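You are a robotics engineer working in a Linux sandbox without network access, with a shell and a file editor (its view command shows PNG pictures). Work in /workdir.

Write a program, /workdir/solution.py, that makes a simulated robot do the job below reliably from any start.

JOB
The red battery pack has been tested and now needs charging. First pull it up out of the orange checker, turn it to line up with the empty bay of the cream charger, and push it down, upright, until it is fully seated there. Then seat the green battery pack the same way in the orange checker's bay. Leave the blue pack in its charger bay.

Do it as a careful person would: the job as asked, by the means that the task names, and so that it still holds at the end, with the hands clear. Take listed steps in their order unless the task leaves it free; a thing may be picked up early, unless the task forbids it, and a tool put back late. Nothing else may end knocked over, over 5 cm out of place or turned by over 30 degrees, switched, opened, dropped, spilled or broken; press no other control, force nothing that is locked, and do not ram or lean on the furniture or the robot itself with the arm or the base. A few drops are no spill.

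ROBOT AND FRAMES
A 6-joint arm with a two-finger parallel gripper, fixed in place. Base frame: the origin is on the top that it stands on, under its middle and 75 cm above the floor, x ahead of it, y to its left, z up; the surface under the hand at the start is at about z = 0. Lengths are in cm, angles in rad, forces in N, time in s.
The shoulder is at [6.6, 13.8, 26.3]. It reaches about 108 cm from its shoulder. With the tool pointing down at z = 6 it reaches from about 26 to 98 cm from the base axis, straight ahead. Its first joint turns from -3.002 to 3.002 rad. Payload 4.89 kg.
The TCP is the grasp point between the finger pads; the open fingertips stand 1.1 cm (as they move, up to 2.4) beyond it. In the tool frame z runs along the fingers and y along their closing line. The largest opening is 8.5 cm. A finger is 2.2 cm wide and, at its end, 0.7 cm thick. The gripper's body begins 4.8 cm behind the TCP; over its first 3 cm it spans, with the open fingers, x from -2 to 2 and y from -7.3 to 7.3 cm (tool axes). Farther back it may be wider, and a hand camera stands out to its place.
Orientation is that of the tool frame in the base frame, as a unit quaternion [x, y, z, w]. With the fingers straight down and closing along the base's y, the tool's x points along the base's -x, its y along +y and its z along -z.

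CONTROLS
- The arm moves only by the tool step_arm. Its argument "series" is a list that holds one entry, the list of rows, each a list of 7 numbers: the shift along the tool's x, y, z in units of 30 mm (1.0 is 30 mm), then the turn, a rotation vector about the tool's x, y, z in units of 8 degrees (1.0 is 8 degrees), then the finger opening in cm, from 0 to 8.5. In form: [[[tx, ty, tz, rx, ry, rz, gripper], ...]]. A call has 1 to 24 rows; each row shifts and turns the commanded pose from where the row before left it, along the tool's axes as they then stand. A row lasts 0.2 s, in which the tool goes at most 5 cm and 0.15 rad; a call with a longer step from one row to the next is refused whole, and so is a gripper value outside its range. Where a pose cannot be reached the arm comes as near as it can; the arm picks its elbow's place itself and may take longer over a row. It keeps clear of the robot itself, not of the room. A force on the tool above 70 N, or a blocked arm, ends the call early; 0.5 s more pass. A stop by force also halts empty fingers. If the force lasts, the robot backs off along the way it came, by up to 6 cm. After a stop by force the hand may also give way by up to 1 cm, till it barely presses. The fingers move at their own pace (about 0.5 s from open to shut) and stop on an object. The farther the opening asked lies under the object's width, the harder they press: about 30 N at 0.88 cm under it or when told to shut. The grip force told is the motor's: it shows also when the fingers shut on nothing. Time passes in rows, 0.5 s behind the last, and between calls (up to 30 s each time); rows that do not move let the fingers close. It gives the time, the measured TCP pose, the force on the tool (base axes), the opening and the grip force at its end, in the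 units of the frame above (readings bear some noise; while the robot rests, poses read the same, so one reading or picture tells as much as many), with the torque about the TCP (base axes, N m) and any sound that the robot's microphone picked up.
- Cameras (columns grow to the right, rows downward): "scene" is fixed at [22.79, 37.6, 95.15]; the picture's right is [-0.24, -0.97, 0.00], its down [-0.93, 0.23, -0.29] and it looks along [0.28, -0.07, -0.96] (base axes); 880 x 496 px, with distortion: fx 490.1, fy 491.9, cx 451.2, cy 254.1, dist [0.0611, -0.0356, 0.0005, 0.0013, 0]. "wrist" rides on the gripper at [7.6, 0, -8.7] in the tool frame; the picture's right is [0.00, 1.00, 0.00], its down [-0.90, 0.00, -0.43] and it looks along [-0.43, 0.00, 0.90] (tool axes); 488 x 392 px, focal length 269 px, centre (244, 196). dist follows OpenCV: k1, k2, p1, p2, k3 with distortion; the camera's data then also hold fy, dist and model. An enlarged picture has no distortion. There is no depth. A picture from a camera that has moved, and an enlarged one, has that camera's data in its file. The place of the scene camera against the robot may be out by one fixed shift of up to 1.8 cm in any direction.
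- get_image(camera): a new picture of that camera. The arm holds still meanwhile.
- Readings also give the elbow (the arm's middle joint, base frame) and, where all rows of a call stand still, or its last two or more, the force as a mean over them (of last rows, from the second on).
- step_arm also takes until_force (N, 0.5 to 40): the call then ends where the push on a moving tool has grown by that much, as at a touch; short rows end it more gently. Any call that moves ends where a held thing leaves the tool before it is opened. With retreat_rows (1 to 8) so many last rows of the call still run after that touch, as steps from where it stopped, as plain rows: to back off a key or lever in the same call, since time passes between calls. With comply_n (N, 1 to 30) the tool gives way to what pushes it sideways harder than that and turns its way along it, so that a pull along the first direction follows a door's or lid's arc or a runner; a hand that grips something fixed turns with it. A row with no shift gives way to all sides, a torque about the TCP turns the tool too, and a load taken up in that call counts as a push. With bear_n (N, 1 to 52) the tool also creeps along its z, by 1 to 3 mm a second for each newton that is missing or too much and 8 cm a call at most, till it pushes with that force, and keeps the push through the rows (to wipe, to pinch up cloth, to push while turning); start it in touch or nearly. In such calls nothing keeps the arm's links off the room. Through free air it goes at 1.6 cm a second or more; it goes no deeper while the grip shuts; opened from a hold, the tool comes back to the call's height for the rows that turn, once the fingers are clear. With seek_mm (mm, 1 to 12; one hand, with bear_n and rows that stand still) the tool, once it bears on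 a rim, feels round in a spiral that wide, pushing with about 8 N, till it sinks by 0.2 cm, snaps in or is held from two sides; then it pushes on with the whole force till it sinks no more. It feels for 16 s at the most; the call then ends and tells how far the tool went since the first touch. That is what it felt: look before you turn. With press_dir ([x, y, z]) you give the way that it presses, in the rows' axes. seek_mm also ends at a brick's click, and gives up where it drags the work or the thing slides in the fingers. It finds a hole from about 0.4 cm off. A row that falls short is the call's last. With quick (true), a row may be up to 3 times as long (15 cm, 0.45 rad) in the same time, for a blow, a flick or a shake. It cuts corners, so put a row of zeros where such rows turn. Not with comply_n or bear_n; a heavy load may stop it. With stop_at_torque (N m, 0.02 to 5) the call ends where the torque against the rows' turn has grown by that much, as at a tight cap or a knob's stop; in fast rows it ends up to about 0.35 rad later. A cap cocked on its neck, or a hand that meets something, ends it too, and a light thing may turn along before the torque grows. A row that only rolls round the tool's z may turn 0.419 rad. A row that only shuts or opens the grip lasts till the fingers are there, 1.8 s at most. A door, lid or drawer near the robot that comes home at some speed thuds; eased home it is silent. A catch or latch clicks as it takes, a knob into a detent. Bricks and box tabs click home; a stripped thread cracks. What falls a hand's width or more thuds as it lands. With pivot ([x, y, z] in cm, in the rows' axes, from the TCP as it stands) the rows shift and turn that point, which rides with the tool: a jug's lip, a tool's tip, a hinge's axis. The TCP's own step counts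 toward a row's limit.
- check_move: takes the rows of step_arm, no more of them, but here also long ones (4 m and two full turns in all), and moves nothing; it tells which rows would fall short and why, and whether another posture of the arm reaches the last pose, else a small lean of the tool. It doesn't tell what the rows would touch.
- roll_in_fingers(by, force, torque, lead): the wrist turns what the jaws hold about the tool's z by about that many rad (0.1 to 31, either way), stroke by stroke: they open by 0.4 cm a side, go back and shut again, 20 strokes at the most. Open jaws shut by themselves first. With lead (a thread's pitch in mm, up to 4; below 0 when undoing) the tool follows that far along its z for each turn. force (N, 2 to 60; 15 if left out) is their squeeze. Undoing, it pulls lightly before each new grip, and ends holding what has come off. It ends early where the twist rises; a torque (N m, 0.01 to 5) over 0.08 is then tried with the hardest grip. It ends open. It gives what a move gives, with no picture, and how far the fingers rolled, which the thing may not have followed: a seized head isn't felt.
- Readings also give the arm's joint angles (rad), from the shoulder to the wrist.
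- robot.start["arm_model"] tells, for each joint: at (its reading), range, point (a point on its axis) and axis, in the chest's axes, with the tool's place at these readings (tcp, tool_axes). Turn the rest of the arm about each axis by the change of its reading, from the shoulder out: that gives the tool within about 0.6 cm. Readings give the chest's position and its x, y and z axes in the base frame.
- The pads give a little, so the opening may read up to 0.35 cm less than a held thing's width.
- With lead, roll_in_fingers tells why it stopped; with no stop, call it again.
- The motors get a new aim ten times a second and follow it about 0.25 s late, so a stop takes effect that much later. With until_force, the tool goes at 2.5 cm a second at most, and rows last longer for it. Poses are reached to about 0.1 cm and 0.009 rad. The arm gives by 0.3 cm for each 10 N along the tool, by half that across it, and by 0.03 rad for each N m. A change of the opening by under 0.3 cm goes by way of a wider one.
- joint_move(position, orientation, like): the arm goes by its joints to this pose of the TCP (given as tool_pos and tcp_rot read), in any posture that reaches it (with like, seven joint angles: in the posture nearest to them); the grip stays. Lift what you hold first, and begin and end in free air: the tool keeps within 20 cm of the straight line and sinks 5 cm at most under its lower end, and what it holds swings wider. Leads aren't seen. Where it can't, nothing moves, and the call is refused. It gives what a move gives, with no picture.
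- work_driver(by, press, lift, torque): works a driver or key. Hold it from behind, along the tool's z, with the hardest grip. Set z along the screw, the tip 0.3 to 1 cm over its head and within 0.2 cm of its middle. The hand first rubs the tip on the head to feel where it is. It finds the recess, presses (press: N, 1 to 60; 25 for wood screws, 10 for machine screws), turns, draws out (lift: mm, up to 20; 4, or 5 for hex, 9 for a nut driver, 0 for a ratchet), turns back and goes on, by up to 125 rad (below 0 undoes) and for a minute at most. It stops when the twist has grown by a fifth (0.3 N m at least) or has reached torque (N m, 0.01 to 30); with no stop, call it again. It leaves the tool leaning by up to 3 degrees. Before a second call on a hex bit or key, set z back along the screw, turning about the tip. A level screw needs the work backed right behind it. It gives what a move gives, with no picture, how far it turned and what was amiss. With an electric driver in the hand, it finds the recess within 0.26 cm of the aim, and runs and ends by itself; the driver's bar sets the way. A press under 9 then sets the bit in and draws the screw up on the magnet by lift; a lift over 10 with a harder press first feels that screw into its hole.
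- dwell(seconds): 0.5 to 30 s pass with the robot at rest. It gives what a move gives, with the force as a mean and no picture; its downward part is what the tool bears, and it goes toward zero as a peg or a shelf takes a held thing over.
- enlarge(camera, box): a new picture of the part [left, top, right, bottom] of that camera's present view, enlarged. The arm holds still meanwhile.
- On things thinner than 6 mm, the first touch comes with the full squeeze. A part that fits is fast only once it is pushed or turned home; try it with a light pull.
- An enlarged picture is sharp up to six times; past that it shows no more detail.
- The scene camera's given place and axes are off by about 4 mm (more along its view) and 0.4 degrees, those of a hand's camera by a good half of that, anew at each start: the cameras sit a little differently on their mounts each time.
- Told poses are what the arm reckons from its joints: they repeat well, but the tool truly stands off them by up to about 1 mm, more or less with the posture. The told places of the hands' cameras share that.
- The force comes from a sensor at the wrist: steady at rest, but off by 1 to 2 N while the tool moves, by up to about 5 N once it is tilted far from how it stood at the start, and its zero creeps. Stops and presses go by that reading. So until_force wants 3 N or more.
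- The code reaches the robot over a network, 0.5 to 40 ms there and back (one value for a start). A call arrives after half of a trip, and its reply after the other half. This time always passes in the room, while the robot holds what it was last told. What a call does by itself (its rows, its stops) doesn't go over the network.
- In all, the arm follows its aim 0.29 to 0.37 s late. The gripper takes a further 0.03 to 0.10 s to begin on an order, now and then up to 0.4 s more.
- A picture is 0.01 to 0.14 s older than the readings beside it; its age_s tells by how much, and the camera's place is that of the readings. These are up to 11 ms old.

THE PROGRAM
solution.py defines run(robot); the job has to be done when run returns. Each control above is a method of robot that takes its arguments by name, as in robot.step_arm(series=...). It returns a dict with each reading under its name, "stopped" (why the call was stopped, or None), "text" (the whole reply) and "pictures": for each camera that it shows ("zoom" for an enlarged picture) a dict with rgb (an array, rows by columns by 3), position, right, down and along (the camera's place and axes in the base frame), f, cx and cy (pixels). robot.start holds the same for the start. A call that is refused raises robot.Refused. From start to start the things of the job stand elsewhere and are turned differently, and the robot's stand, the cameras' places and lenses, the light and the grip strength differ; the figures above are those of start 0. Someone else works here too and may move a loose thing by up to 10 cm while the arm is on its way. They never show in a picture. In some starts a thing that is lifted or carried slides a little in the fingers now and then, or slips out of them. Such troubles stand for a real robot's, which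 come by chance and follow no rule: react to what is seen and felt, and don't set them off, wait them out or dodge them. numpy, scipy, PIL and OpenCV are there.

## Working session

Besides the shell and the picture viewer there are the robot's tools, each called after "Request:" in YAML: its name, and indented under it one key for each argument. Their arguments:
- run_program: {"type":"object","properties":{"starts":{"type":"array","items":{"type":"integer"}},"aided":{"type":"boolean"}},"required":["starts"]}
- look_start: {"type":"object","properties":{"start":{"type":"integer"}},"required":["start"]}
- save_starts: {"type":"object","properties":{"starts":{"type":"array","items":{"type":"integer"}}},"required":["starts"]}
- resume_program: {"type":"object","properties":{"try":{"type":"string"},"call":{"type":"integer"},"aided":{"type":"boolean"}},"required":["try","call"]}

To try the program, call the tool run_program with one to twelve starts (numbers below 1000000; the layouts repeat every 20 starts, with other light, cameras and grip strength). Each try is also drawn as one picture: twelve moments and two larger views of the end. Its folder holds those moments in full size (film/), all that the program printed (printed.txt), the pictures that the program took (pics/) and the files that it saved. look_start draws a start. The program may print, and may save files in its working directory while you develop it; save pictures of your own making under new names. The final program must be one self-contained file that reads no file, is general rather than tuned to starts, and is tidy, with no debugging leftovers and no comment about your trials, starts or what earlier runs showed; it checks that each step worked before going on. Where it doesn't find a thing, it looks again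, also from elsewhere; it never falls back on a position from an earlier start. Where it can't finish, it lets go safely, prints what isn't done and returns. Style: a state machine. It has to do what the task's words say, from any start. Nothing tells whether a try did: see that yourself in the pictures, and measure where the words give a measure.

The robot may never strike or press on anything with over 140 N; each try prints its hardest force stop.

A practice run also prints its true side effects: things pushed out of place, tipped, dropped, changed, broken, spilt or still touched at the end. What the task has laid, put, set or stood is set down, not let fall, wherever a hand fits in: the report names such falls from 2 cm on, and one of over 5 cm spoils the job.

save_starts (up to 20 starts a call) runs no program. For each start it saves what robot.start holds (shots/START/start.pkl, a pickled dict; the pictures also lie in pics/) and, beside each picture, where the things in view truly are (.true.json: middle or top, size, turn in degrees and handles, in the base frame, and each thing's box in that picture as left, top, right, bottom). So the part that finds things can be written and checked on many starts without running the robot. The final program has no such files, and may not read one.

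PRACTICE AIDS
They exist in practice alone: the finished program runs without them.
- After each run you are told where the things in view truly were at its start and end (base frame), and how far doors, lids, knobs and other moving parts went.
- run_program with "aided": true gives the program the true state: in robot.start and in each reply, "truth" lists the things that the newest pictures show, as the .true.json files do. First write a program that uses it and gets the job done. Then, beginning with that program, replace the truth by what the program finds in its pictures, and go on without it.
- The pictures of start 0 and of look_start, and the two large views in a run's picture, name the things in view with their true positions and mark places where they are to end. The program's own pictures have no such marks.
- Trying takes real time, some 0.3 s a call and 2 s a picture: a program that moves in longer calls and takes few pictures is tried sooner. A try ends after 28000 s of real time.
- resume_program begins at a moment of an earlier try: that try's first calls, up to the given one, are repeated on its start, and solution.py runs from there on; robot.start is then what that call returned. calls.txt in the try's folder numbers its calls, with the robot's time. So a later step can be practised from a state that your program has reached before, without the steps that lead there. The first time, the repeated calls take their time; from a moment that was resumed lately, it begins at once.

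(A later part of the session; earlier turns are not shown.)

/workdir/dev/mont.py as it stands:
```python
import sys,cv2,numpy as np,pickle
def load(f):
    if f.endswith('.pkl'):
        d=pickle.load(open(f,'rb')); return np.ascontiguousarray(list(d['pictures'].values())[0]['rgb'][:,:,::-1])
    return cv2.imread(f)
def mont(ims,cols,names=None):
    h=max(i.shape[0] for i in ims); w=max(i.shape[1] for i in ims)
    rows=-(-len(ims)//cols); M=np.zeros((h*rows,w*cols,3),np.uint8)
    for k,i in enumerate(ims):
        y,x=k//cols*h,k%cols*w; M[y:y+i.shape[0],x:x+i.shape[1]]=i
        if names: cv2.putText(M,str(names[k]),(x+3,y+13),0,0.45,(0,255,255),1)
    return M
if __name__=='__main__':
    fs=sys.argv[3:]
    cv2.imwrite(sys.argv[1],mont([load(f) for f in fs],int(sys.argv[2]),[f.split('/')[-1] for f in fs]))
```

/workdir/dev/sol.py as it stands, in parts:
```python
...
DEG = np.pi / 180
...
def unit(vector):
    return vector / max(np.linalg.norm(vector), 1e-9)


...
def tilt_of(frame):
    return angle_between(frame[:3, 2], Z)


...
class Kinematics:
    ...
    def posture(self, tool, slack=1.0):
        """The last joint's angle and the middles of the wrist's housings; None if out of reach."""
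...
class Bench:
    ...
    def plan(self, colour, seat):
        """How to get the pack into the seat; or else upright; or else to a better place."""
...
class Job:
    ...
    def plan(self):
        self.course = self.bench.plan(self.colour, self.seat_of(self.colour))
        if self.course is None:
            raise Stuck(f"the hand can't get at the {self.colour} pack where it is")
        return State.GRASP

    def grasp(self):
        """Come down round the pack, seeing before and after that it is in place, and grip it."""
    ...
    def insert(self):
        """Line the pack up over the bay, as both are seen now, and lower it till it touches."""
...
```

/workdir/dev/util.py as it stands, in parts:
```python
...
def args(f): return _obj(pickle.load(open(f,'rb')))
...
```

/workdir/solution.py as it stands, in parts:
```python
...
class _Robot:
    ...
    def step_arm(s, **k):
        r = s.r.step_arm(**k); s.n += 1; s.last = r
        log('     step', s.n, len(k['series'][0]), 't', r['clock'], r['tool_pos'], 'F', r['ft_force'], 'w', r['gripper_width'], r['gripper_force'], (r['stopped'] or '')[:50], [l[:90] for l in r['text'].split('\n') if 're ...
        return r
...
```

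Request:
run_program:
  starts: [1,4,7,11,13,17]
  aided: true

```text
start 1: the program ran to its end; ended at 1634 s after 743 calls; force stops 0; side effects: none; picture: runs/013_start1/film.png
truly, at the start (base frame, cm): battery pack middle [8.0, 74.2, 5.2], turned 0.0 degrees; second charger bay top [28.2, 82.0, 1.6], turned -90.0 degrees; battery pack middle [3.4, 44.8, 3.6], turned -6.0 degrees; checker bay top [8.0, 74.2, 1.6], turned 0.0 degrees; soldering station switch middle [45.0, 41.5, 9.4], slid to 0.0 (shut 0.0, open 1.0); soldering iron middle [37.1, 28.0, 4.2], turned -90.0 degrees; iron cord middle [26.7, 39.0, 0.7]; heat dial middle [41.1, 38.8, 2.7], turned to 0.0 degrees (shut 0.0, open 180.0); iron stand middle [36.0, 28.0, 2.9], turned -90.0 degrees; soldering station middle [48.5, 41.0, 4.4], turned -90.0 degrees; flux brush middle [34.2, 47.5, 0.4], turned -8.0 degrees; wire offcut middle [21.4, 22.4, 0.1], turned -33.0 degrees; lid middle [54.0, 53.5, 14.4], turned -90.0 degrees; brass wool middle [41.5, 19.5, 2.0], slid to -0.0 (shut 0.0, open 1.0); bench scale tare button middle [17.4, 53.0, 1.9], slid to -0.0 (shut 0.0, open 0.2); brass wool tip cleaner middle [41.5, 19.5, 1.4], turned -90.0 degrees
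truly, at the end (base frame, cm): battery pack middle [20.1, 66.3, 2.9], turned -58.0 degrees; second charger bay top [28.2, 82.0, 1.6], turned -90.0 degrees; battery pack middle [3.4, 44.8, 3.6], turned -6.0 degrees; checker bay top [8.0, 74.2, 1.6], turned 0.0 degrees; charger switch middle [24.2, 81.3, 2.2], slid to 0.0 (shut 0.0, open 1.0); checker button middle [8.0, 68.2, 1.8], slid to -0.0 (shut 0.0, open 0.2); pack checker middle [8.0, 71.6, 1.9], turned 0.0 degrees; bench scale middle [26.0, 58.5, 0.9], turned -90.0 degrees; pack charger middle [26.1, 85.0, 1.9], turned -90.0 degrees; battery pack middle [28.2, 88.0, 5.2], turned -90.0 degrees; bench scale tare button middle [17.4, 53.0, 1.9], slid to -0.0 (shut 0.0, open 0.2); board brush middle [43.0, 64.0, 1.7], turned -90.0 degrees; pack charger plug middle [31.0, 100.8, 12.0], turned 0.0 degrees; rinsing beaker middle [43.0, 55.0, 3.8], turned -90.0 degrees; flux brush middle [34.2, 47.5, 0.4], turned -8.0 degrees; nut middle [52.3, 74.8, 16.2], turned -36.0 degrees
truly, parts that move: soldering station switch slides from 0 (shut) to 10 (open) mm: 0 at the start, 0 to 0 on the way, 0 at the end; heat dial turns from 0 (shut) to 180 (open) degrees: 0 at the start, 0 to 0 on the way, 0 at the end; brass wool slides from 0 (shut) to 10 (open) mm: -0 at the start, -0 to -0 on the way, -0 at the end; bench scale tare button slides from 0 (shut) to 2 (open) mm: -0 at the start, -0 to -0 on the way, -0 at the end; checker button slides from 0 (shut) to 2 (open) mm: -0 at the start, -0 to -0 on the way, -0 at the end; charger switch slides from 0 (shut) to 10 (open) mm: 0 at the start, 0 to 0 on the way, 0 at the end; second left parts cabinet drawer slides from 0 (shut) to 125 (open) mm: 0 at the start, 0 to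 0 on the way, 0 at the end; second second parts cabinet drawer slides from 0 (shut) to 125 (open) mm: 0 at the start, 0 to 0 on the way, 0 at the end
DROP red [ 3.87 -0.96  3.29]
Not done (too many tries at PLAN): the red pack is not seated in the charger; the green pack is not seated in the checker.
surv find plan gras lift lift reco find plan gras reco find plan gras reco find plan gras reco find plan gras reco find plan gras reco find plan gras reco find plan gras reco find plan gras reco find plan gras reco find plan gras reco find plan gras reco find plan gras reco find plan gras reco find plan gras reco find plan gras reco find plan gras reco find plan gras reco find plan gras reco find plan gras reco find plan gras reco find plan gras reco find plan gras reco find plan gras reco find plan gras reco find plan gras reco find plan gras reco find plan gras reco find plan gras reco find plan gras reco find plan gras reco find plan gras reco find plan gras reco find plan gras reco find plan gras reco find plan gras reco find plan gras reco find plan gras reco find plan gras reco find plan gras reco find plan gras reco find plan gras reco find plan gras reco find plan gras reco find plan gras reco find plan gras reco find plan gras reco find plan gras reco find plan gras reco find plan gras reco find

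start 4: the program ran to its end; ended at 227 s after 150 calls; force stops 0; side effects: none; picture: runs/013_start4/film.png
truly, at the start (base frame, cm): battery pack middle [65.2, 53.9, 5.2], turned -45.0 degrees; second charger bay top [85.0, 45.1, 1.6], turned -135.0 degrees; battery pack middle [43.9, 47.3, 3.6], turned -77.0 degrees; checker bay top [65.2, 53.9, 1.6], turned -45.0 degrees; fume extractor switch middle [52.0, -23.0, 15.2], slid to 0.0 (shut 0.0, open 1.0); soldering iron middle [53.1, 0.6, 4.2], turned -135.0 degrees; brass wool middle [50.2, -8.5, 2.0], slid to -0.0 (shut 0.0, open 1.0); fan rotor middle [51.6, -23.3, 8.1], turned to 0.0 degrees (shut 0.0, open 360.0); soldering station switch middle [68.2, 4.6, 9.4], slid to 0.0 (shut 0.0, open 1.0); brass wool tip cleaner middle [50.2, -8.5, 1.4], turned -135.0 degrees; iron stand middle [52.3, 1.4, 2.9], turned -135.0 degrees; fume extractor middle [51.6, -23.3, 7.3], turned -135.0 degrees; green motor driver board middle [35.0, -0.3, 2.5], turned -135.0 degrees; screw terminal middle [44.4, -12.2, 0.5], turned -102.0 degrees; wire offcut middle [39.8, -8.1, 0.1], turned 29.0 degrees; sprung jaw of the board holder middle [32.3, -3.0, 1.9], slid to 0.38 (shut 0.0, open 1.4)
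truly, at the end (base frame, cm): battery pack middle [85.2, 45.3, 5.2], turned -135.0 degrees; second charger bay top [85.0, 45.1, 1.6], turned -135.0 degrees; battery pack middle [65.2, 54.0, 5.2], turned -45.0 degrees; checker bay top [65.2, 53.9, 1.6], turned -45.0 degrees; checker button middle [61.0, 49.7, 1.8], slid to -0.0 (shut 0.0, open 0.2); pack checker middle [63.4, 52.1, 1.9], turned -45.0 degrees; charger switch middle [81.7, 47.5, 2.2], slid to 0.0 (shut 0.0, open 1.0); bench scale tare button middle [56.8, 32.3, 1.9], slid to -0.0 (shut 0.0, open 0.2); battery pack middle [89.2, 49.4, 5.2], turned -135.0 degrees; bench scale middle [66.8, 30.1, 0.9], turned -135.0 degrees; pack charger middle [85.6, 48.7, 1.9], turned -135.0 degrees; pack charger plug middle [100.3, 56.5, 12.0], turned -45.0 degrees; pack charger cord middle [96.8, 54.8, 2.6]; nylon bush middle [95.4, 22.9, 23.4], turned -124.0 degrees; rubber foot middle [88.1, 15.7, 23.4], turned -150.0 degrees
truly, parts that move: fume extractor switch slides from 0 (shut) to 10 (open) mm: 0 at the start, 0 to 0 on the way, 0 at the end; brass wool slides from 0 (shut) to 10 (open) mm: -0 at the start, -0 to -0 on the way, -0 at the end; fan rotor turns from 0 (shut) to 360 (open) degrees: 0 at the start, 0 to 0 on the way, 0 at the end; soldering station switch slides from 0 (shut) to 10 (open) mm: 0 at the start, 0 to 0 on the way, 0 at the end; sprung jaw of the board holder slides from 0 (shut) to 14 (open) mm: 3.8 at the start, 3.8 to 3.8 on the way, 3.8 at the end; checker button slides from 0 (shut) to 2 (open) mm: -0 at the start, -0 to -0 on the way, -0 at the end; charger switch slides from 0 (shut) to 10 (open) mm: 0 at the start, 0 to 0 on the way, 0 at the end; bench scale tare button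 slides from 0 (shut) to 2 (open) mm: -0 at the start, -0 to -0 on the way, -0 at the end
DROP red [ 1.59 -0.49  3.23]
SPOIL charger 9.798080625489504 3.849517634153992
The red pack has slipped; taking it afresh.
SPOIL checker 5.065179991383392 3.091929620177216
Done: the red pack is seated in the charger and the green pack in the checker.
surv find plan gras lift reco find plan gras lift carr carr inse carr inse carr reco find plan gras lift carr carr inse pres chec find plan gras lift carr carr inse lift carr carr inse pres chec fina

start 7: the program ran to its end; ended at 1000 s after 563 calls; force stops 0; side effects: none; picture: runs/013_start7/film.png
truly, at the start (base frame, cm): battery pack middle [3.0, 79.2, 5.2], turned 0.0 degrees; second charger bay top [23.2, 87.0, 1.6], turned -90.0 degrees; battery pack middle [10.7, 77.0, 3.6], turned -88.0 degrees; soldering station switch middle [40.0, 46.5, 9.4], slid to 0.0 (shut 0.0, open 1.0); soldering iron middle [32.1, 33.0, 4.2], turned -90.0 degrees; heat dial middle [36.1, 43.8, 2.7], turned to 0.0 degrees (shut 0.0, open 180.0); iron cord middle [21.7, 44.0, 0.7]; flux brush middle [29.2, 52.5, 0.4], turned -8.0 degrees; soldering station middle [43.5, 46.0, 4.4], turned -90.0 degrees; lid middle [49.0, 58.5, 14.4], turned -90.0 degrees; iron stand middle [31.0, 33.0, 2.9], turned -90.0 degrees; bench scale tare button middle [12.4, 58.0, 1.9], slid to -0.0 (shut 0.0, open 0.2); rinsing beaker middle [38.0, 60.0, 3.8], turned -90.0 degrees; bench scale middle [21.0, 63.5, 0.9], turned -90.0 degrees; wire offcut middle [27.4, 26.1, 0.1], turned -19.0 degrees; wire offcut middle [16.4, 27.4, 0.1], turned -33.0 degrees
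truly, at the end (base frame, cm): battery pack middle [23.2, 87.2, 5.2], turned -90.0 degrees; second charger bay top [23.2, 87.0, 1.6], turned -90.0 degrees; battery pack middle [3.1, 79.3, 5.2], turned 0.0 degrees; checker bay top [3.0, 79.2, 1.6], turned 0.0 degrees; checker button middle [3.0, 73.2, 1.8], slid to -0.0 (shut 0.0, open 0.2); pack checker middle [3.0, 76.6, 1.9], turned 0.0 degrees; charger switch middle [19.2, 86.3, 2.2], slid to 0.0 (shut 0.0, open 1.0); battery pack middle [23.2, 93.0, 5.2], turned -90.0 degrees; bench scale middle [21.0, 63.5, 0.9], turned -90.0 degrees; pack charger middle [21.1, 90.0, 1.9], turned -90.0 degrees; pack charger plug middle [26.0, 105.8, 12.0], turned 0.0 degrees; pack charger cord middle [24.7, 102.2, 2.6]; board brush middle [38.0, 69.0, 1.7], turned -90.0 degrees
truly, parts that move: soldering station switch slides from 0 (shut) to 10 (open) mm: 0 at the start, 0 to 0 on the way, 0 at the end; heat dial turns from 0 (shut) to 180 (open) degrees: 0 at the start, 0 to 0 on the way, 0 at the end; bench scale tare button slides from 0 (shut) to 2 (open) mm: -0 at the start, -0 to -0 on the way, -0 at the end; checker button slides from 0 (shut) to 2 (open) mm: -0 at the start, -0 to -0 on the way, -0 at the end; charger switch slides from 0 (shut) to 10 (open) mm: 0 at the start, 0 to 0 on the way, 0 at the end; second third parts cabinet drawer slides from 0 (shut) to 125 (open) mm: 0 at the start, 0 to 0 on the way, 0 at the end; third third parts cabinet drawer slides from 0 (shut) to 125 (open) mm: 0 at the start, 0 to 0 on the way, 0 at the end; second right parts cabinet drawer slides from 0 (shut) to 125 (open) mm: 0 at the start, 0 to 0 on the way, 0 at the end
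DROP red [ 2.31 -0.61  3.25]
The red pack has slipped; taking it afresh.
SPOIL charger 6.1429614227514975 5.431606400503812
The green pack has slipped; taking it afresh.
The green pack has slipped; taking it afresh.
The green pack has slipped; taking it afresh.
SPOIL checker 6.039889161331928 3.8674888496323625
The green pack has slipped; taking it afresh.
Done: the red pack is seated in the charger and the green pack in the checker.
surv find plan gras lift lift reco find plan gras lift carr set_ find plan gras reco find plan gras reco find plan gras lift carr set_ find plan gras reco find plan gras lift carr reco find plan gras reco find plan gras reco find plan gras lift carr set_ find plan gras lift carr carr inse carr carr inse pres chec find plan gras lift carr reco find plan gras lift carr reco find plan gras reco find plan gras reco find plan gras reco find plan gras reco find plan gras reco find plan gras reco find plan gras reco find plan gras reco find plan gras lift carr set_ find plan gras lift reco find plan gras lift carr set_ find plan gras lift carr carr inse carr inse carr inse carr inse carr inse carr inse carr inse carr inse carr inse put_ carr carr set_ find plan gras lift carr reco find plan gras lift carr set_ find plan gras lift carr carr inse pres chec fina

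start 11: the program ran to its end; ended at 181 s after 83 calls; force stops 1, the hardest at 324 N; side effects: checker was pushed out of place; pack is still touched; charger is still touched; picture: runs/013_start11/film.png
truly, at the start (base frame, cm): battery pack middle [54.6, 43.3, 5.2], turned -45.0 degrees; second charger bay top [74.4, 34.5, 1.6], turned -135.0 degrees; battery pack middle [32.6, 14.9, 3.6], turned 176.0 degrees; checker bay top [54.6, 43.3, 1.6], turned -45.0 degrees; rubber foot middle [77.5, 5.0, 23.4], turned -150.0 degrees; rubber foot middle [80.4, 4.5, 23.4], turned -138.0 degrees; bench scale tare button middle [46.2, 21.6, 1.9], slid to -0.0 (shut 0.0, open 0.2); bench scale middle [56.2, 19.5, 0.9], turned -135.0 degrees; washer middle [79.5, 5.6, 15.9], turned -122.0 degrees; top right parts cabinet drawer middle [81.8, 1.6, 24.8], slid to 0.0 (shut 0.0, open 12.5); soldering station switch middle [57.6, -6.0, 9.4], slid to 0.0 (shut 0.0, open 1.0); lid middle [72.5, -3.9, 14.4], turned -135.0 degrees; rinsing beaker middle [65.8, 5.0, 3.8], turned -135.0 degrees; flux brush middle [54.3, 5.9, 0.4], turned -53.0 degrees; second right parts cabinet drawer middle [81.8, 1.6, 17.5], slid to 0.0 (shut 0.0, open 12.5); iron cord middle [42.9, 5.2, 0.7]
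truly, at the end (base frame, cm): battery pack middle [72.7, 26.2, 1.1], turned 58.0 degrees; battery pack middle [32.6, 14.9, 3.6], turned 176.0 degrees; pack charger middle [78.4, 35.1, 1.9], turned -124.0 degrees; screw terminal middle [91.3, 18.9, 1.7], turned -135.0 degrees; wing nut middle [93.2, 19.3, 16.7], turned -123.0 degrees; long screw middle [98.0, 25.7, 16.0], turned -141.0 degrees; screw terminal middle [92.8, 16.9, 1.7], turned -133.0 degrees; nut middle [86.3, 12.5, 16.2], turned -81.0 degrees; heat-shrink sleeve middle [85.2, 12.8, 1.4], turned -125.0 degrees; pack charger cord middle [87.4, 43.6, 2.6]; third second parts cabinet drawer middle [95.5, 15.3, 10.2], slid to 0.0 (shut 0.0, open 12.5); block battery middle [95.6, 15.2, 10.9], turned -135.0 degrees; sixteen-pin header middle [99.3, 26.6, 1.3], turned -147.0 degrees; pack charger plug middle [89.7, 45.8, 12.0], turned -45.0 degrees; screw terminal middle [94.2, 15.0, 1.7], turned -144.0 degrees; sixteen-pin header middle [99.5, 23.5, 1.3], turned -131.0 degrees
truly, parts that move: bench scale tare button slides from 0 (shut) to 2 (open) mm: -0 at the start, -0 to -0 on the way, -0 at the end; top right parts cabinet drawer slides from 0 (shut) to 125 (open) mm: 0 at the start, 0 to 0 on the way, 0 at the end; soldering station switch slides from 0 (shut) to 10 (open) mm: 0 at the start, 0 to 0 on the way, 0 at the end; second right parts cabinet drawer slides from 0 (shut) to 125 (open) mm: 0 at the start, 0 to 0 on the way, 0 at the end; checker button slides from 0 (shut) to 2 (open) mm: -0 at the start, -0 to -0 on the way, -0 at the end; charger switch slides from 0 (shut) to 10 (open) mm: 0 at the start, 0 to 0 on the way, 0 at the end; second second parts cabinet drawer slides from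 0 (shut) to 125 (open) mm: 0 at the start, 0 to 0 on the way, 0 at the end; heat dial turns from 0 (shut) to 180 (open) degrees: 0 at the start, 0 to 0 on the way, 0 at the end
DROP red [ 2.58 -0.67  3.14]
Not done (the red pack was not found): the red pack is not seated in the charger; the green pack is not seated in the checker.
surv find plan gras lift reco find plan gras lift carr set_ find

start 13: the program ran to its end; ended at 813 s after 440 calls; force stops 0; side effects: none; picture: runs/013_start13/film.png
truly, at the start (base frame, cm): battery pack middle [8.0, 84.2, 5.2], turned 0.0 degrees; second charger bay top [28.2, 92.0, 1.6], turned -90.0 degrees; battery pack middle [10.9, 60.5, 3.6], turned 67.0 degrees; checker button middle [8.0, 78.2, 1.8], slid to -0.0 (shut 0.0, open 0.2); pack checker middle [8.0, 81.6, 1.9], turned 0.0 degrees; bench scale tare button middle [17.4, 63.0, 1.9], slid to -0.0 (shut 0.0, open 0.2)
truly, at the end (base frame, cm): battery pack middle [28.3, 92.3, 5.2], turned -90.0 degrees; second charger bay top [28.2, 92.0, 1.6], turned -90.0 degrees; battery pack middle [7.0, 88.1, 5.2], turned 2.0 degrees; checker bay top [6.9, 88.1, 1.6], turned 2.0 degrees; checker button middle [7.2, 82.1, 1.8], slid to -0.0 (shut 0.0, open 0.2); pack checker middle [7.1, 85.5, 1.9], turned 2.0 degrees; charger switch middle [24.2, 91.3, 2.2], slid to 0.0 (shut 0.0, open 1.0); battery pack middle [28.2, 98.0, 5.2], turned -90.0 degrees; pack charger middle [26.1, 95.0, 1.9], turned -90.0 degrees; bench scale middle [26.0, 68.5, 0.9], turned -90.0 degrees; pack charger plug middle [31.0, 110.8, 12.0], turned 0.0 degrees; pack charger cord middle [29.7, 107.2, 2.6]; nylon bush middle [51.3, 83.7, 23.4], turned -79.0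 degrees
truly, parts that move: checker button slides from 0 (shut) to 2 (open) mm: -0 at the start, -0 to -0 on the way, -0 at the end; bench scale tare button slides from 0 (shut) to 2 (open) mm: -0 at the start, -0 to -0 on the way, -0 at the end; charger switch slides from 0 (shut) to 10 (open) mm: 0 at the start, 0 to 0 on the way, 0 at the end; soldering station switch slides from 0 (shut) to 10 (open) mm: 0 at the start, 0 to 0 on the way, 0 at the end; heat dial turns from 0 (shut) to 180 (open) degrees: 0 at the start, 0 to 0 on the way, 0 at the end; second second parts cabinet drawer slides from 0 (shut) to 125 (open) mm: 0 at the start, 0 to 0 on the way, 0 at the end; third second parts cabinet drawer slides from 0 (shut) to 125 (open) mm: 0 at the start, 0 to 0 on the way, 0 at the end; second third parts cabinet drawer slides from 0 (shut) to 125 (open) mm: 0 at the start, 0 to 0 on the way, 0 at the end
DROP red [ 4.18 -1.07  3.25]
The red pack has slipped; taking it afresh.
The red pack has slipped; taking it afresh.
The red pack has slipped; taking it afresh.
SPOIL charger 9.283154127033306 4.759594708231152
SPOIL checker 5.983151918374509 3.8079729994985336
The green pack has slipped; taking it afresh.
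Done: the red pack is seated in the charger and the green pack in the checker.
surv find plan gras lift reco find plan gras reco find plan gras reco find plan gras reco find plan gras reco find plan gras reco find plan gras reco find plan gras reco find plan gras reco find plan gras lift carr set_ find plan gras lift reco find plan gras lift carr reco find plan gras lift carr reco find plan gras lift carr set_ find plan gras lift carr set_ find plan gras lift carr carr inse carr inse carr inse carr inse carr inse carr inse carr inse carr inse carr inse put_ carr carr carr set_ find plan gras lift carr carr inse pres chec find plan gras lift carr reco find plan gras lift carr carr inse lift carr carr inse pres chec fina

start 17: the program ran to its end; ended at 462 s after 287 calls; force stops 0; side effects: none; picture: runs/013_start17/film.png
truly, at the start (base frame, cm): battery pack middle [69.2, -3.0, 5.2], turned -90.0 degrees; second charger bay top [77.0, -23.2, 1.6], turned -180.0 degrees; battery pack middle [34.4, 3.8, 3.6], turned 78.0 degrees; checker bay top [69.2, -3.0, 1.6], turned -90.0 degrees; rubber foot middle [58.4, -46.3, 23.4], turned 165.0 degrees; lid middle [48.5, -49.0, 14.4], turned -180.0 degrees; top right parts cabinet drawer middle [59.0, -51.7, 24.8], slid to 0.0 (shut 0.0, open 12.5); soldering station switch middle [36.5, -40.0, 9.4], slid to 0.0 (shut 0.0, open 1.0); washer middle [60.2, -47.3, 15.9], turned -167.0 degrees; nylon bush middle [68.7, -46.2, 23.4], turned -169.0 degrees; second right parts cabinet drawer middle [59.0, -51.7, 17.5], slid to 0.0 (shut 0.0, open 12.5); rinsing beaker middle [50.0, -38.0, 3.8], turned -180.0 degrees; eight-pin header middle [59.3, -46.4, 8.6], turned 165.0 degrees; flux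 brush middle [42.5, -29.2, 0.4], turned -98.0 degrees; alcohol bottle middle [48.5, -49.0, 7.4], turned -180.0 degrees; bench scale middle [53.5, -21.0, 0.9], turned -180.0 degrees
truly, at the end (base frame, cm): battery pack middle [77.3, -23.2, 5.2], turned -180.0 degrees; second charger bay top [77.0, -23.2, 1.6], turned -180.0 degrees; battery pack middle [69.3, -2.9, 5.2], turned -90.0 degrees; checker bay top [69.2, -2.9, 1.6], turned -90.0 degrees; checker button middle [63.2, -2.9, 1.8], slid to -0.0 (shut 0.0, open 0.2); pack checker middle [66.6, -2.9, 1.9], turned -90.0 degrees; charger switch middle [76.3, -19.2, 2.2], slid to 0.0 (shut 0.0, open 1.0); battery pack middle [83.2, -23.1, 5.2], turned -179.0 degrees; bench scale middle [53.5, -21.0, 0.9], turned 180.0 degrees; pack charger middle [80.0, -21.1, 1.9], turned -180.0 degrees; pack charger plug middle [95.8, -26.0, 12.0], turned -90.0 degrees; pack charger cord middle [92.2, -24.7, 2.6]; nylon bush middle [68.7, -46.2, 23.4], turned -169.0 degrees; board brush middle [59.0, -38.0, 1.7], turned -180.0 degrees; rubber foot middle [58.4, -46.3, 23.4], turned 165.0 degrees
truly, parts that move: top right parts cabinet drawer slides from 0 (shut) to 125 (open) mm: 0 at the start, 0 to 0 on the way, 0 at the end; soldering station switch slides from 0 (shut) to 10 (open) mm: 0 at the start, 0 to 0 on the way, 0 at the end; second right parts cabinet drawer slides from 0 (shut) to 125 (open) mm: 0 at the start, 0 to 0 on the way, 0 at the end; checker button slides from 0 (shut) to 2 (open) mm: -0 at the start, -0 to -0 on the way, -0 at the end; charger switch slides from 0 (shut) to 10 (open) mm: 0 at the start, 0 to 0 on the way, 0 at the end; bench scale tare button slides from 0 (shut) to 2 (open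) mm: -0 at the start, -0 to -0 on the way, -0 at the end; heat dial turns from 0 (shut) to 180 (open) degrees: 0 at the start, 0 to 0 on the way, 0 at the end; second third parts cabinet drawer slides from 0 (shut) to 125 (open) mm: 0 at the start, 0 to 0 on the way, 0 at the end
DROP red [ 4.36 -1.1   3.23]
SPOIL charger 4.409328463121728 3.10955952009067
SPOIL checker 7.922431797656684 3.39052128278772
Done: the red pack is seated in the charger and the green pack in the checker.
surv find plan gras lift reco find plan gras lift carr set_ find plan gras lift carr carr inse lift carr inse lift carr inse lift carr inse lift carr inse lift carr inse lift carr inse lift carr inse lift carr inse put_ carr carr set_ find plan gras reco find plan gras reco find plan gras lift carr set_ find plan gras lift carr set_ find plan gras lift carr carr inse pres chec find plan gras lift carr carr inse lift carr carr carr inse pres chec fina
```

```bash
cd /workdir && sed -n '/^RECOVER/,$p' runs/013_start11/log.txt | cut -c1-190 | sed 's/  */ /g'
```

```text
RECOVER
 step 59 3 t 123.5 [55.83, 41.0, 10.07] F [0.0, 0.3, 0.0] w 4.8 0.1 
 step 60 3 t 124.7 [55.81, 41.0, 12.96] F [0.3, 0.1, -0.2] w 4.8 0.1 
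 step 61 3 t 126.1 [55.81, 41.0, 12.95] F [0.3, 0.2, -0.3] w 8.52 0.0 
FIND_PACK
 step 62 3 t 127.3 [58.52, 38.82, 15.04] F [-0.2, 0.3, 0.0] w 8.52 0.1 
 TRUE [([58.0, 35.6, 1.1], 23.0, 90), ([32.6, 14.9, 3.6], 176.0, 0)]
 fit_device #63 (<[52.61 41.48 0. ] yaw -45 tilt 0>, 0.91) 0.2s
 fit_device #63 (<[74.96 38.24 0. ] yaw -135 tilt 0>, 0.99) 0.0s
 spot_packs #63 ((<[57.8 35.59 1.1 ] yaw 25 tilt 90>, 24.40)) 0.4s
 step 65 14 t 131.6 [52.93, 32.11, 15.03] F [-0.1, 0.5, 0.3] w 8.52 0.0 
 fit_device #66 (<[52.68 41.41 0. ] yaw -45 tilt 0>, 1.00) 0.1s
 fit_device #66 (<[75.12 38.15 0. ] yaw -135 tilt 0>, 1.00) 0.0s
 spot_packs #66 ((<[57.95 35.5 1.1 ] yaw 24 tilt 90>, 21.84)) 0.5s
 fit_pack #67 (<[57.91 35.61 1.14] yaw 23 tilt 91>, 0.84) 3.3s
PLAN
 plan #67 plan bay=False w=4.0 open=6.6 slant=65 at=[0. 1.7 0.84] goal=<[63.91 29.61 3.6 ] yaw 40 tilt 0> 1.1s
GRASP
 step 68 12 t 139.7 [58.17, 34.82, 12.93] F [-0.1, 0.2, 0.0] w 6.6 0.0 
 fit_pack #69 (<[57.89 35.67 1.1 ] yaw 23 tilt 90>, 0.98) 0.2s
 step 70 22 t 145.0 [58.23, 34.87, 2.89] F [0.1, 0.6, -0.1] w 6.6 0.1 
 fit_pack #71 (<[57.91 35.64 1.1 ] yaw 23 tilt 90>, 0.90) 0.2s
 step 72 3 t 146.8 [58.24, 34.87, 2.93] F [-0.1, 0.0, 0.5] w 4.0 33.9 
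LIFT
 step 73 11 t 149.6 [58.23, 34.86, 7.74] F [0.5, 0.5, -1.1] w 4.0 33.6 
 TRUE [([57.9, 35.6, 5.9], 23.0, 90), ([32.6, 14.9, 3.6], 176.0, 0)]
 fit_held_pack #74 (<[57.89 35.63 5.93] yaw 23 tilt 90>, 0.98) 0.3s
CARRY
 step 75 14 t 153.8 [62.69, 31.03, 9.17] F [-1.4, 0.6, -1.2] w 4.0 33.9 
 TRUE [([63.8, 29.7, 8.3], 40.0, 1), ([32.6, 14.9, 3.6], 176.0, 0)]
 fit_held_pack #76 (<[63.82 29.69 8.32] yaw 40 tilt 1>, 1.00) 0.7s
SET_DOWN
 step 77 24 t 159.5 [62.65, 31.18, 4.51] F [-1.2, 0.6, 1.3] w 4.0 34.2 stopped in row 22: the force on the tool changed b 
 step 78 3 t 161.0 [62.89, 31.08, 4.18] F [9.1, 0.3, -15.5] w 6.48 0.1 
 step 79 7 t 162.8 [63.27, 31.03, 11.48] F [17.1, 2.5, -38.9] w 6.36 0.1 ['out of reach, approached as far as the arm can: row 6 (row 6: the arm would meet the robot']
 step 80 3 t 163.8 [75.19, 27.22, 6.78] F [63.4, -18.6, -5.8] w 5.76 0.0 stopped in row 1: the force on the tool passed its 
FIND_PACK
 TRUE [([72.9, 29.0, 1.1], 38.0, 90), ([32.6, 14.9, 3.6], 176.0, 0)]
 spot_packs #81 ((<[70.9 28.76 5.8 ] yaw 74 tilt 90>, 8.07), (<[57.92 -9.24 7.4 ] yaw -114 tilt 0>, 5.91), (<[57.82 -5.01 5.2 ] yaw 175 tilt 0>, 1.84)) 1.9s
 spot_packs #82 ((<[70.94 28.64 5.8 ] yaw 77 tilt 90>, 8.39), (<[57.87 -9.25 7.4 ] yaw -112 tilt 0>, 5.71), (<[55.87 -7.65 5.2 ] yaw 156 tilt 0>, 1.52), (<[58.68 -4.79 5.2 ] yaw -180 
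 step 83 5 t 180.3 [83.17, 28.21, 9.84] F [24.9, -7.1, 30.4] w 8.12 0.1 stopped in row 2: the arm was blocked (forearm on 
```

View /workdir/runs/013_start11/film.png

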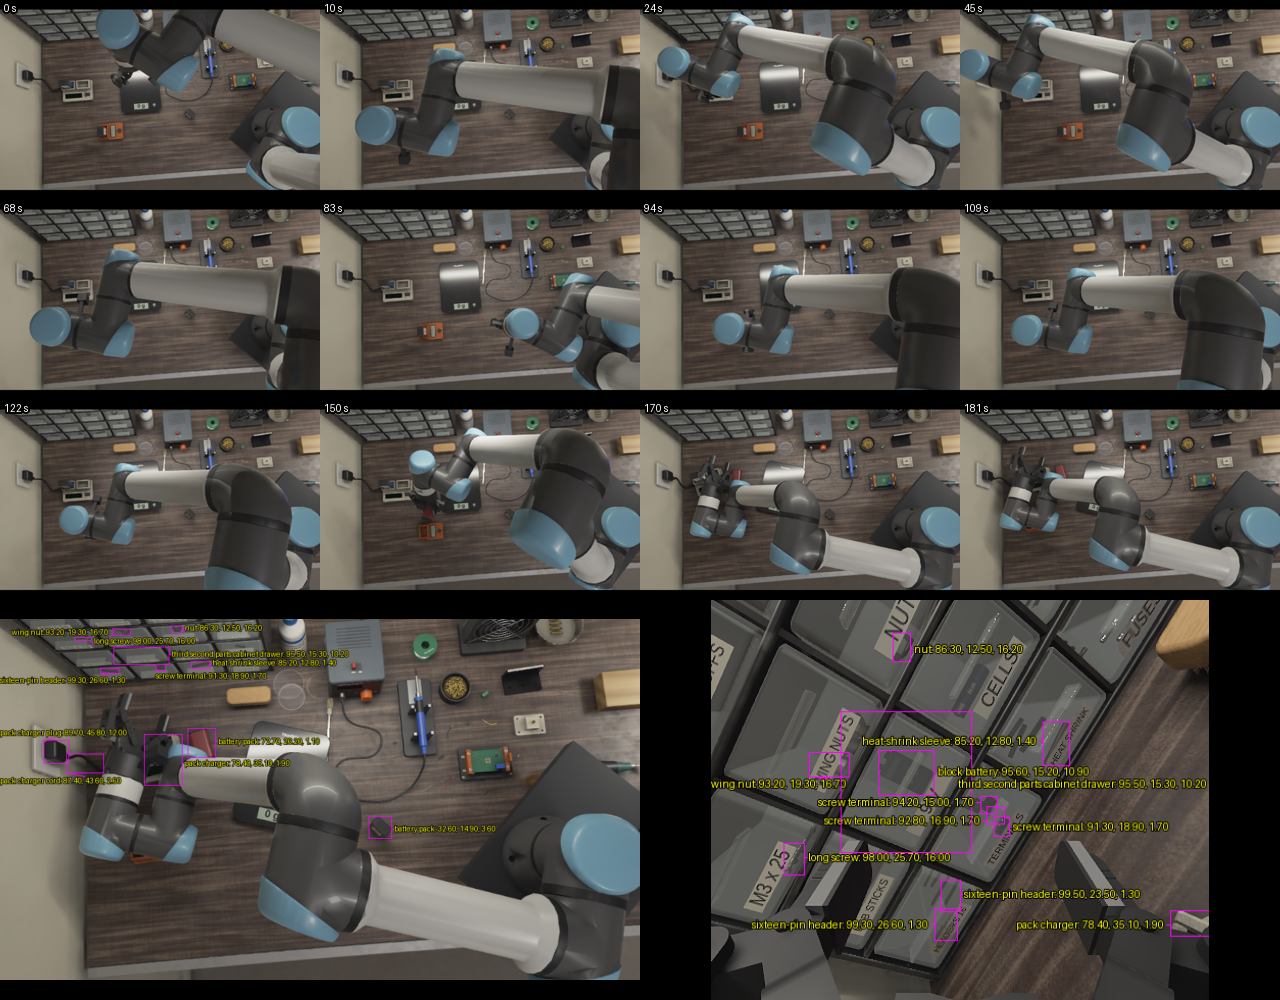

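```bash
cd /workdir && cat > dev/t1.py <<'E'
import sys,re; sys.path.insert(0,'/workdir/dev')
from util import *
for f in sorted(glob.glob('runs/01[123]_start*/*_plan.pkl')):
    b,col,seat=args(f); pack=b.packs[col]
    if tilt_of(pack)<0.1 or '013_start1/' in f: continue
    p=b.plan(col,seat)
    if p is None or p.into_bay or tilt_of(p.goal)>.1: continue
    t=p.goal@p.grasp.tool; q=b.kinematics.posture(t); n=unit(q[1][1]-q[1][2])
    print(f[5:-9],round(p.grasp.slant/DEG),round(n@t[:3,2],2),q[1][:,2],round(q[0],1))
E
python3 dev/t1.py
cat > dev/x_probe.py <<'E'

def run(robot):
    def show(r): print(r['clock'], r['tool_pos'], r['joint angles'], r['ft_force'], r.get('stopped'))
    show(robot.start)
    for k in range(2):
        r = robot.step_arm(series=[[[0,0,0,0,0,0,6.6]]]); show(r); print(r['text'][:300] if k==0 else '')
E
cat dev/sol.py dev/x_probe.py > solution.py
```

```text
011_start0/145 65 0.2 [14.67 23.69 23.69] 0.1
011_start0/162 65 0.19 [14.67 23.7  23.7 ] 0.1
011_start0/175 65 0.19 [14.67 23.7  23.7 ] 0.1
011_start10/100 65 -0.89 [14.74 18.14 18.14] -1.2
011_start10/208 65 -0.84 [14.67 20.91 20.91] -0.8
011_start10/244 65 -0.84 [14.67 20.81 20.81] -0.8
011_start2/052 48 0.21 [20.89 13.57 13.57] -0.2
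011_start2/066 49 -0.08 [20.77 13.28 13.28] 0.1
011_start6/070 65 -0.49 [14.74 23.48 23.48] -0.3
011_start6/158 70 -0.93 [14.44 18.18 18.18] -1.2
011_start6/187 55 -0.81 [19.29 17.31 17.31] 1.3
011_start8/177 61 -0.86 [16.38 13.51 13.51] -1.9
012_start12/057 48 -0.1 [21.14 13.8  13.8 ] 0.1
012_start12/155 65 0.4 [14.74 23.6  23.6 ] 0.2
012_start14/070 65 0.19 [14.67 23.69 23.69] 0.1
012_start16/052 37 0.15 [24.35 18.48 18.48] -0.2
012_start2/052 49 -0.08 [20.62 13.08 13.08] 0.1
012_start2/067 49 0.2 [20.56 13.09 13.09] -0.2
012_start2/083 49 -0.08 [20.6  13.05 13.05] 0.1
012_start2/091 49 -0.08 [21.25 13.67 13.67] 0.1
012_start2/164 69 0.4 [13.2  22.38 22.38] 0.2
012_start9/077 65 -0.6 [14.67 23.16 23.16] -0.4
012_start9/089 60 -0.86 [16.62 17.86 17.86] -1.4
012_start9/104 70 0.33 [14.43 23.76 23.76] 0.1
012_start9/178 65 -0.5 [14.74 23.46 23.46] -0.3
013_start11/067 65 -0.9 [14.67 13.22 13.22] -1.7
013_start13/174 65 -0.9 [14.67 16.82 16.82] -1.3
013_start13/190 65 -0.91 [14.67 15.4  15.4 ] -1.5
013_start13/246 65 0.65 [14.74 23.04 23.04] 0.4
013_start17/050 65 -0.89 [14.67 18.85 18.85] -1.1
013_start17/151 55 -0.72 [19.28 24.83 24.83] 2.3
013_start17/163 55 -0.73 [19.28 13.82 13.82] 0.8
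013_start17/195 65 0.3 [14.67 23.63 23.63] 0.1
013_start7/112 65 -0.35 [14.67 23.6  23.6 ] -0.2
013_start7/125 65 -0.35 [14.67 23.6  23.6 ] -0.2
013_start7/142 65 -0.55 [14.67 23.31 23.31] -0.3
013_start7/154 70 -0.35 [14.44 23.75 23.75] -0.1
013_start7/166 65 -0.55 [14.67 23.31 23.31] -0.3
013_start7/242 67 -0.85 [13.67 20.63 20.63] -0.7
013_start7/261 65 0.31 [14.67 23.63 23.63] 0.2
013_start7/274 70 -0.92 [14.44 18.8  18.8 ] -1.1
013_start7/286 65 -0.89 [14.67 18.05 18.05] -1.2
013_start7/298 70 -0.93 [13.44 17.28 17.28] -1.1
013_start7/310 70 -0.92 [14.44 18.8  18.8 ] -1.1
013_start7/322 70 -0.93 [13.44 17.28 17.28] -1.1
013_start7/378 66 0.32 [14.1  23.18 23.18] 0.1
013_start7/394 69 -0.57 [13.14 22.12 22.12] -0.3
013_start7/512 65 -0.88 [14.74 19.51 19.51] -1.0
```

Request:
resume_program:
  try: "013_start11"
  call: 77
  aided: true

```text
start 11: the program ran to its end; ended at 161 s after 2 calls; force stops 0; side effects: none; picture: runs/014_start11/film.png
truly, at the start (base frame, cm): battery pack middle [54.6, 43.3, 5.2], turned -45.0 degrees; second charger bay top [74.4, 34.5, 1.6], turned -135.0 degrees; battery pack middle [32.6, 14.9, 3.6], turned 176.0 degrees; checker bay top [54.6, 43.3, 1.6], turned -45.0 degrees; rubber foot middle [77.5, 5.0, 23.4], turned -150.0 degrees; rubber foot middle [80.4, 4.5, 23.4], turned -138.0 degrees; bench scale tare button middle [46.2, 21.6, 1.9], slid to -0.0 (shut 0.0, open 0.2); bench scale middle [56.2, 19.5, 0.9], turned -135.0 degrees; washer middle [79.5, 5.6, 15.9], turned -122.0 degrees; top right parts cabinet drawer middle [81.8, 1.6, 24.8], slid to 0.0 (shut 0.0, open 12.5); soldering station switch middle [57.6, -6.0, 9.4], slid to 0.0 (shut 0.0, open 1.0); lid middle [72.5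, -3.9, 14.4], turned -135.0 degrees; rinsing beaker middle [65.8, 5.0, 3.8], turned -135.0 degrees; flux brush middle [54.3, 5.9, 0.4], turned -53.0 degrees; second right parts cabinet drawer middle [81.8, 1.6, 17.5], slid to 0.0 (shut 0.0, open 12.5); iron cord middle [42.9, 5.2, 0.7]
truly, at the end (base frame, cm): battery pack middle [63.8, 29.8, 3.6], turned 40.0 degrees; second charger bay top [74.4, 34.5, 1.6], turned -135.0 degrees; charger switch middle [71.1, 36.9, 2.2], slid to 0.0 (shut 0.0, open 1.0); bench scale middle [56.2, 19.5, 0.9], turned -135.0 degrees; pack charger middle [75.0, 38.1, 1.9], turned -135.0 degrees; pack checker middle [52.8, 41.6, 1.9], turned -45.0 degrees; checker button middle [50.4, 39.1, 1.8], slid to -0.0 (shut 0.0, open 0.2); battery pack middle [78.6, 38.8, 5.2], turned -135.0 degrees; board brush middle [72.1, 11.3, 1.7], turned -135.0 degrees; rinsing beaker middle [65.8, 5.0, 3.8], turned -135.0 degrees; pack charger cord middle [86.2, 44.2, 2.6]; flux brush middle [54.3, 5.9, 0.4], turned -53.0 degrees; heat-shrink sleeve middle [85.2, 12.8, 1.4], turned -125.0 degrees; ceramic fuse middle [77.6, 5.2, 1.4], turned -145.0 degrees; eight-pin header middle [78.3, 5.6, 8.6], turned -150.0 degrees; pack charger plug middle [89.7, 45.8, 12.0], turned -45.0 degrees
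truly, parts that move: bench scale tare button slides from 0 (shut) to 2 (open) mm: -0 at the start, -0 to -0 on the way, -0 at the end; top right parts cabinet drawer slides from 0 (shut) to 125 (open) mm: 0 at the start, 0 to 0 on the way, 0 at the end; soldering station switch slides from 0 (shut) to 10 (open) mm: 0 at the start, 0 to 0 on the way, 0 at the end; second right parts cabinet drawer slides from 0 (shut) to 125 (open) mm: 0 at the start, 0 to 0 on the way, 0 at the end; checker button slides from 0 (shut) to 2 (open) mm: -0 at the start, -0 to -0 on the way, -0 at the end; charger switch slides from 0 (shut) to 10 (open) mm: 0 at the start, 0 to 0 on the way, 0 at the end; second second parts cabinet drawer slides from 0 (shut) to 125 (open) mm: 0 at the start, 0 to 0 on the way, 0 at the end; heat dial turns from 0 (shut) to 180 (open) degrees: 0 at the start, 0 to 0 on the way, 0 at the end
159.5 [62.66, 31.17, 4.52] [0.634, 1.009, 0.0, 1.689, 2.838, 2.695, -1.721] [-1.2, 0.6, 1.3] stopped in row 22: the force on the tool changed by as much as was asked; the commanded pose now lies on the row's line, as far along as the tool got
160.6 [63.06, 31.0, 4.39] [0.627, 1.011, 0.0, 1.679, 2.819, 2.69, -1.719] [5.1, -3.7, -10.2] None
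clock: 160.6
tool_pos: [63.06, 31.0, 4.39]
tcp_rot: [0.766, -0.36, 0.481, 0.228]
ft_force: [5.1, -3.7, -10.2]
mean force: [9.79, -0.59, -6.35]
moment: [0.05, -0.74, 0.43]
gripper_width: 6.52
gripper_force: 0.1
joint angles: [0.627, 1.011, 0.0, 1.679, 2.819, 2.69, -1.719]
elbow: [34.81, 21.7, 48.92]

161.4 [62.89, 31.06, 4.22] [0.63, 1.019, 0.0, 1.682, 2.85, 2.697, -1.719] [8.9, 1.9, -22.0] None
```

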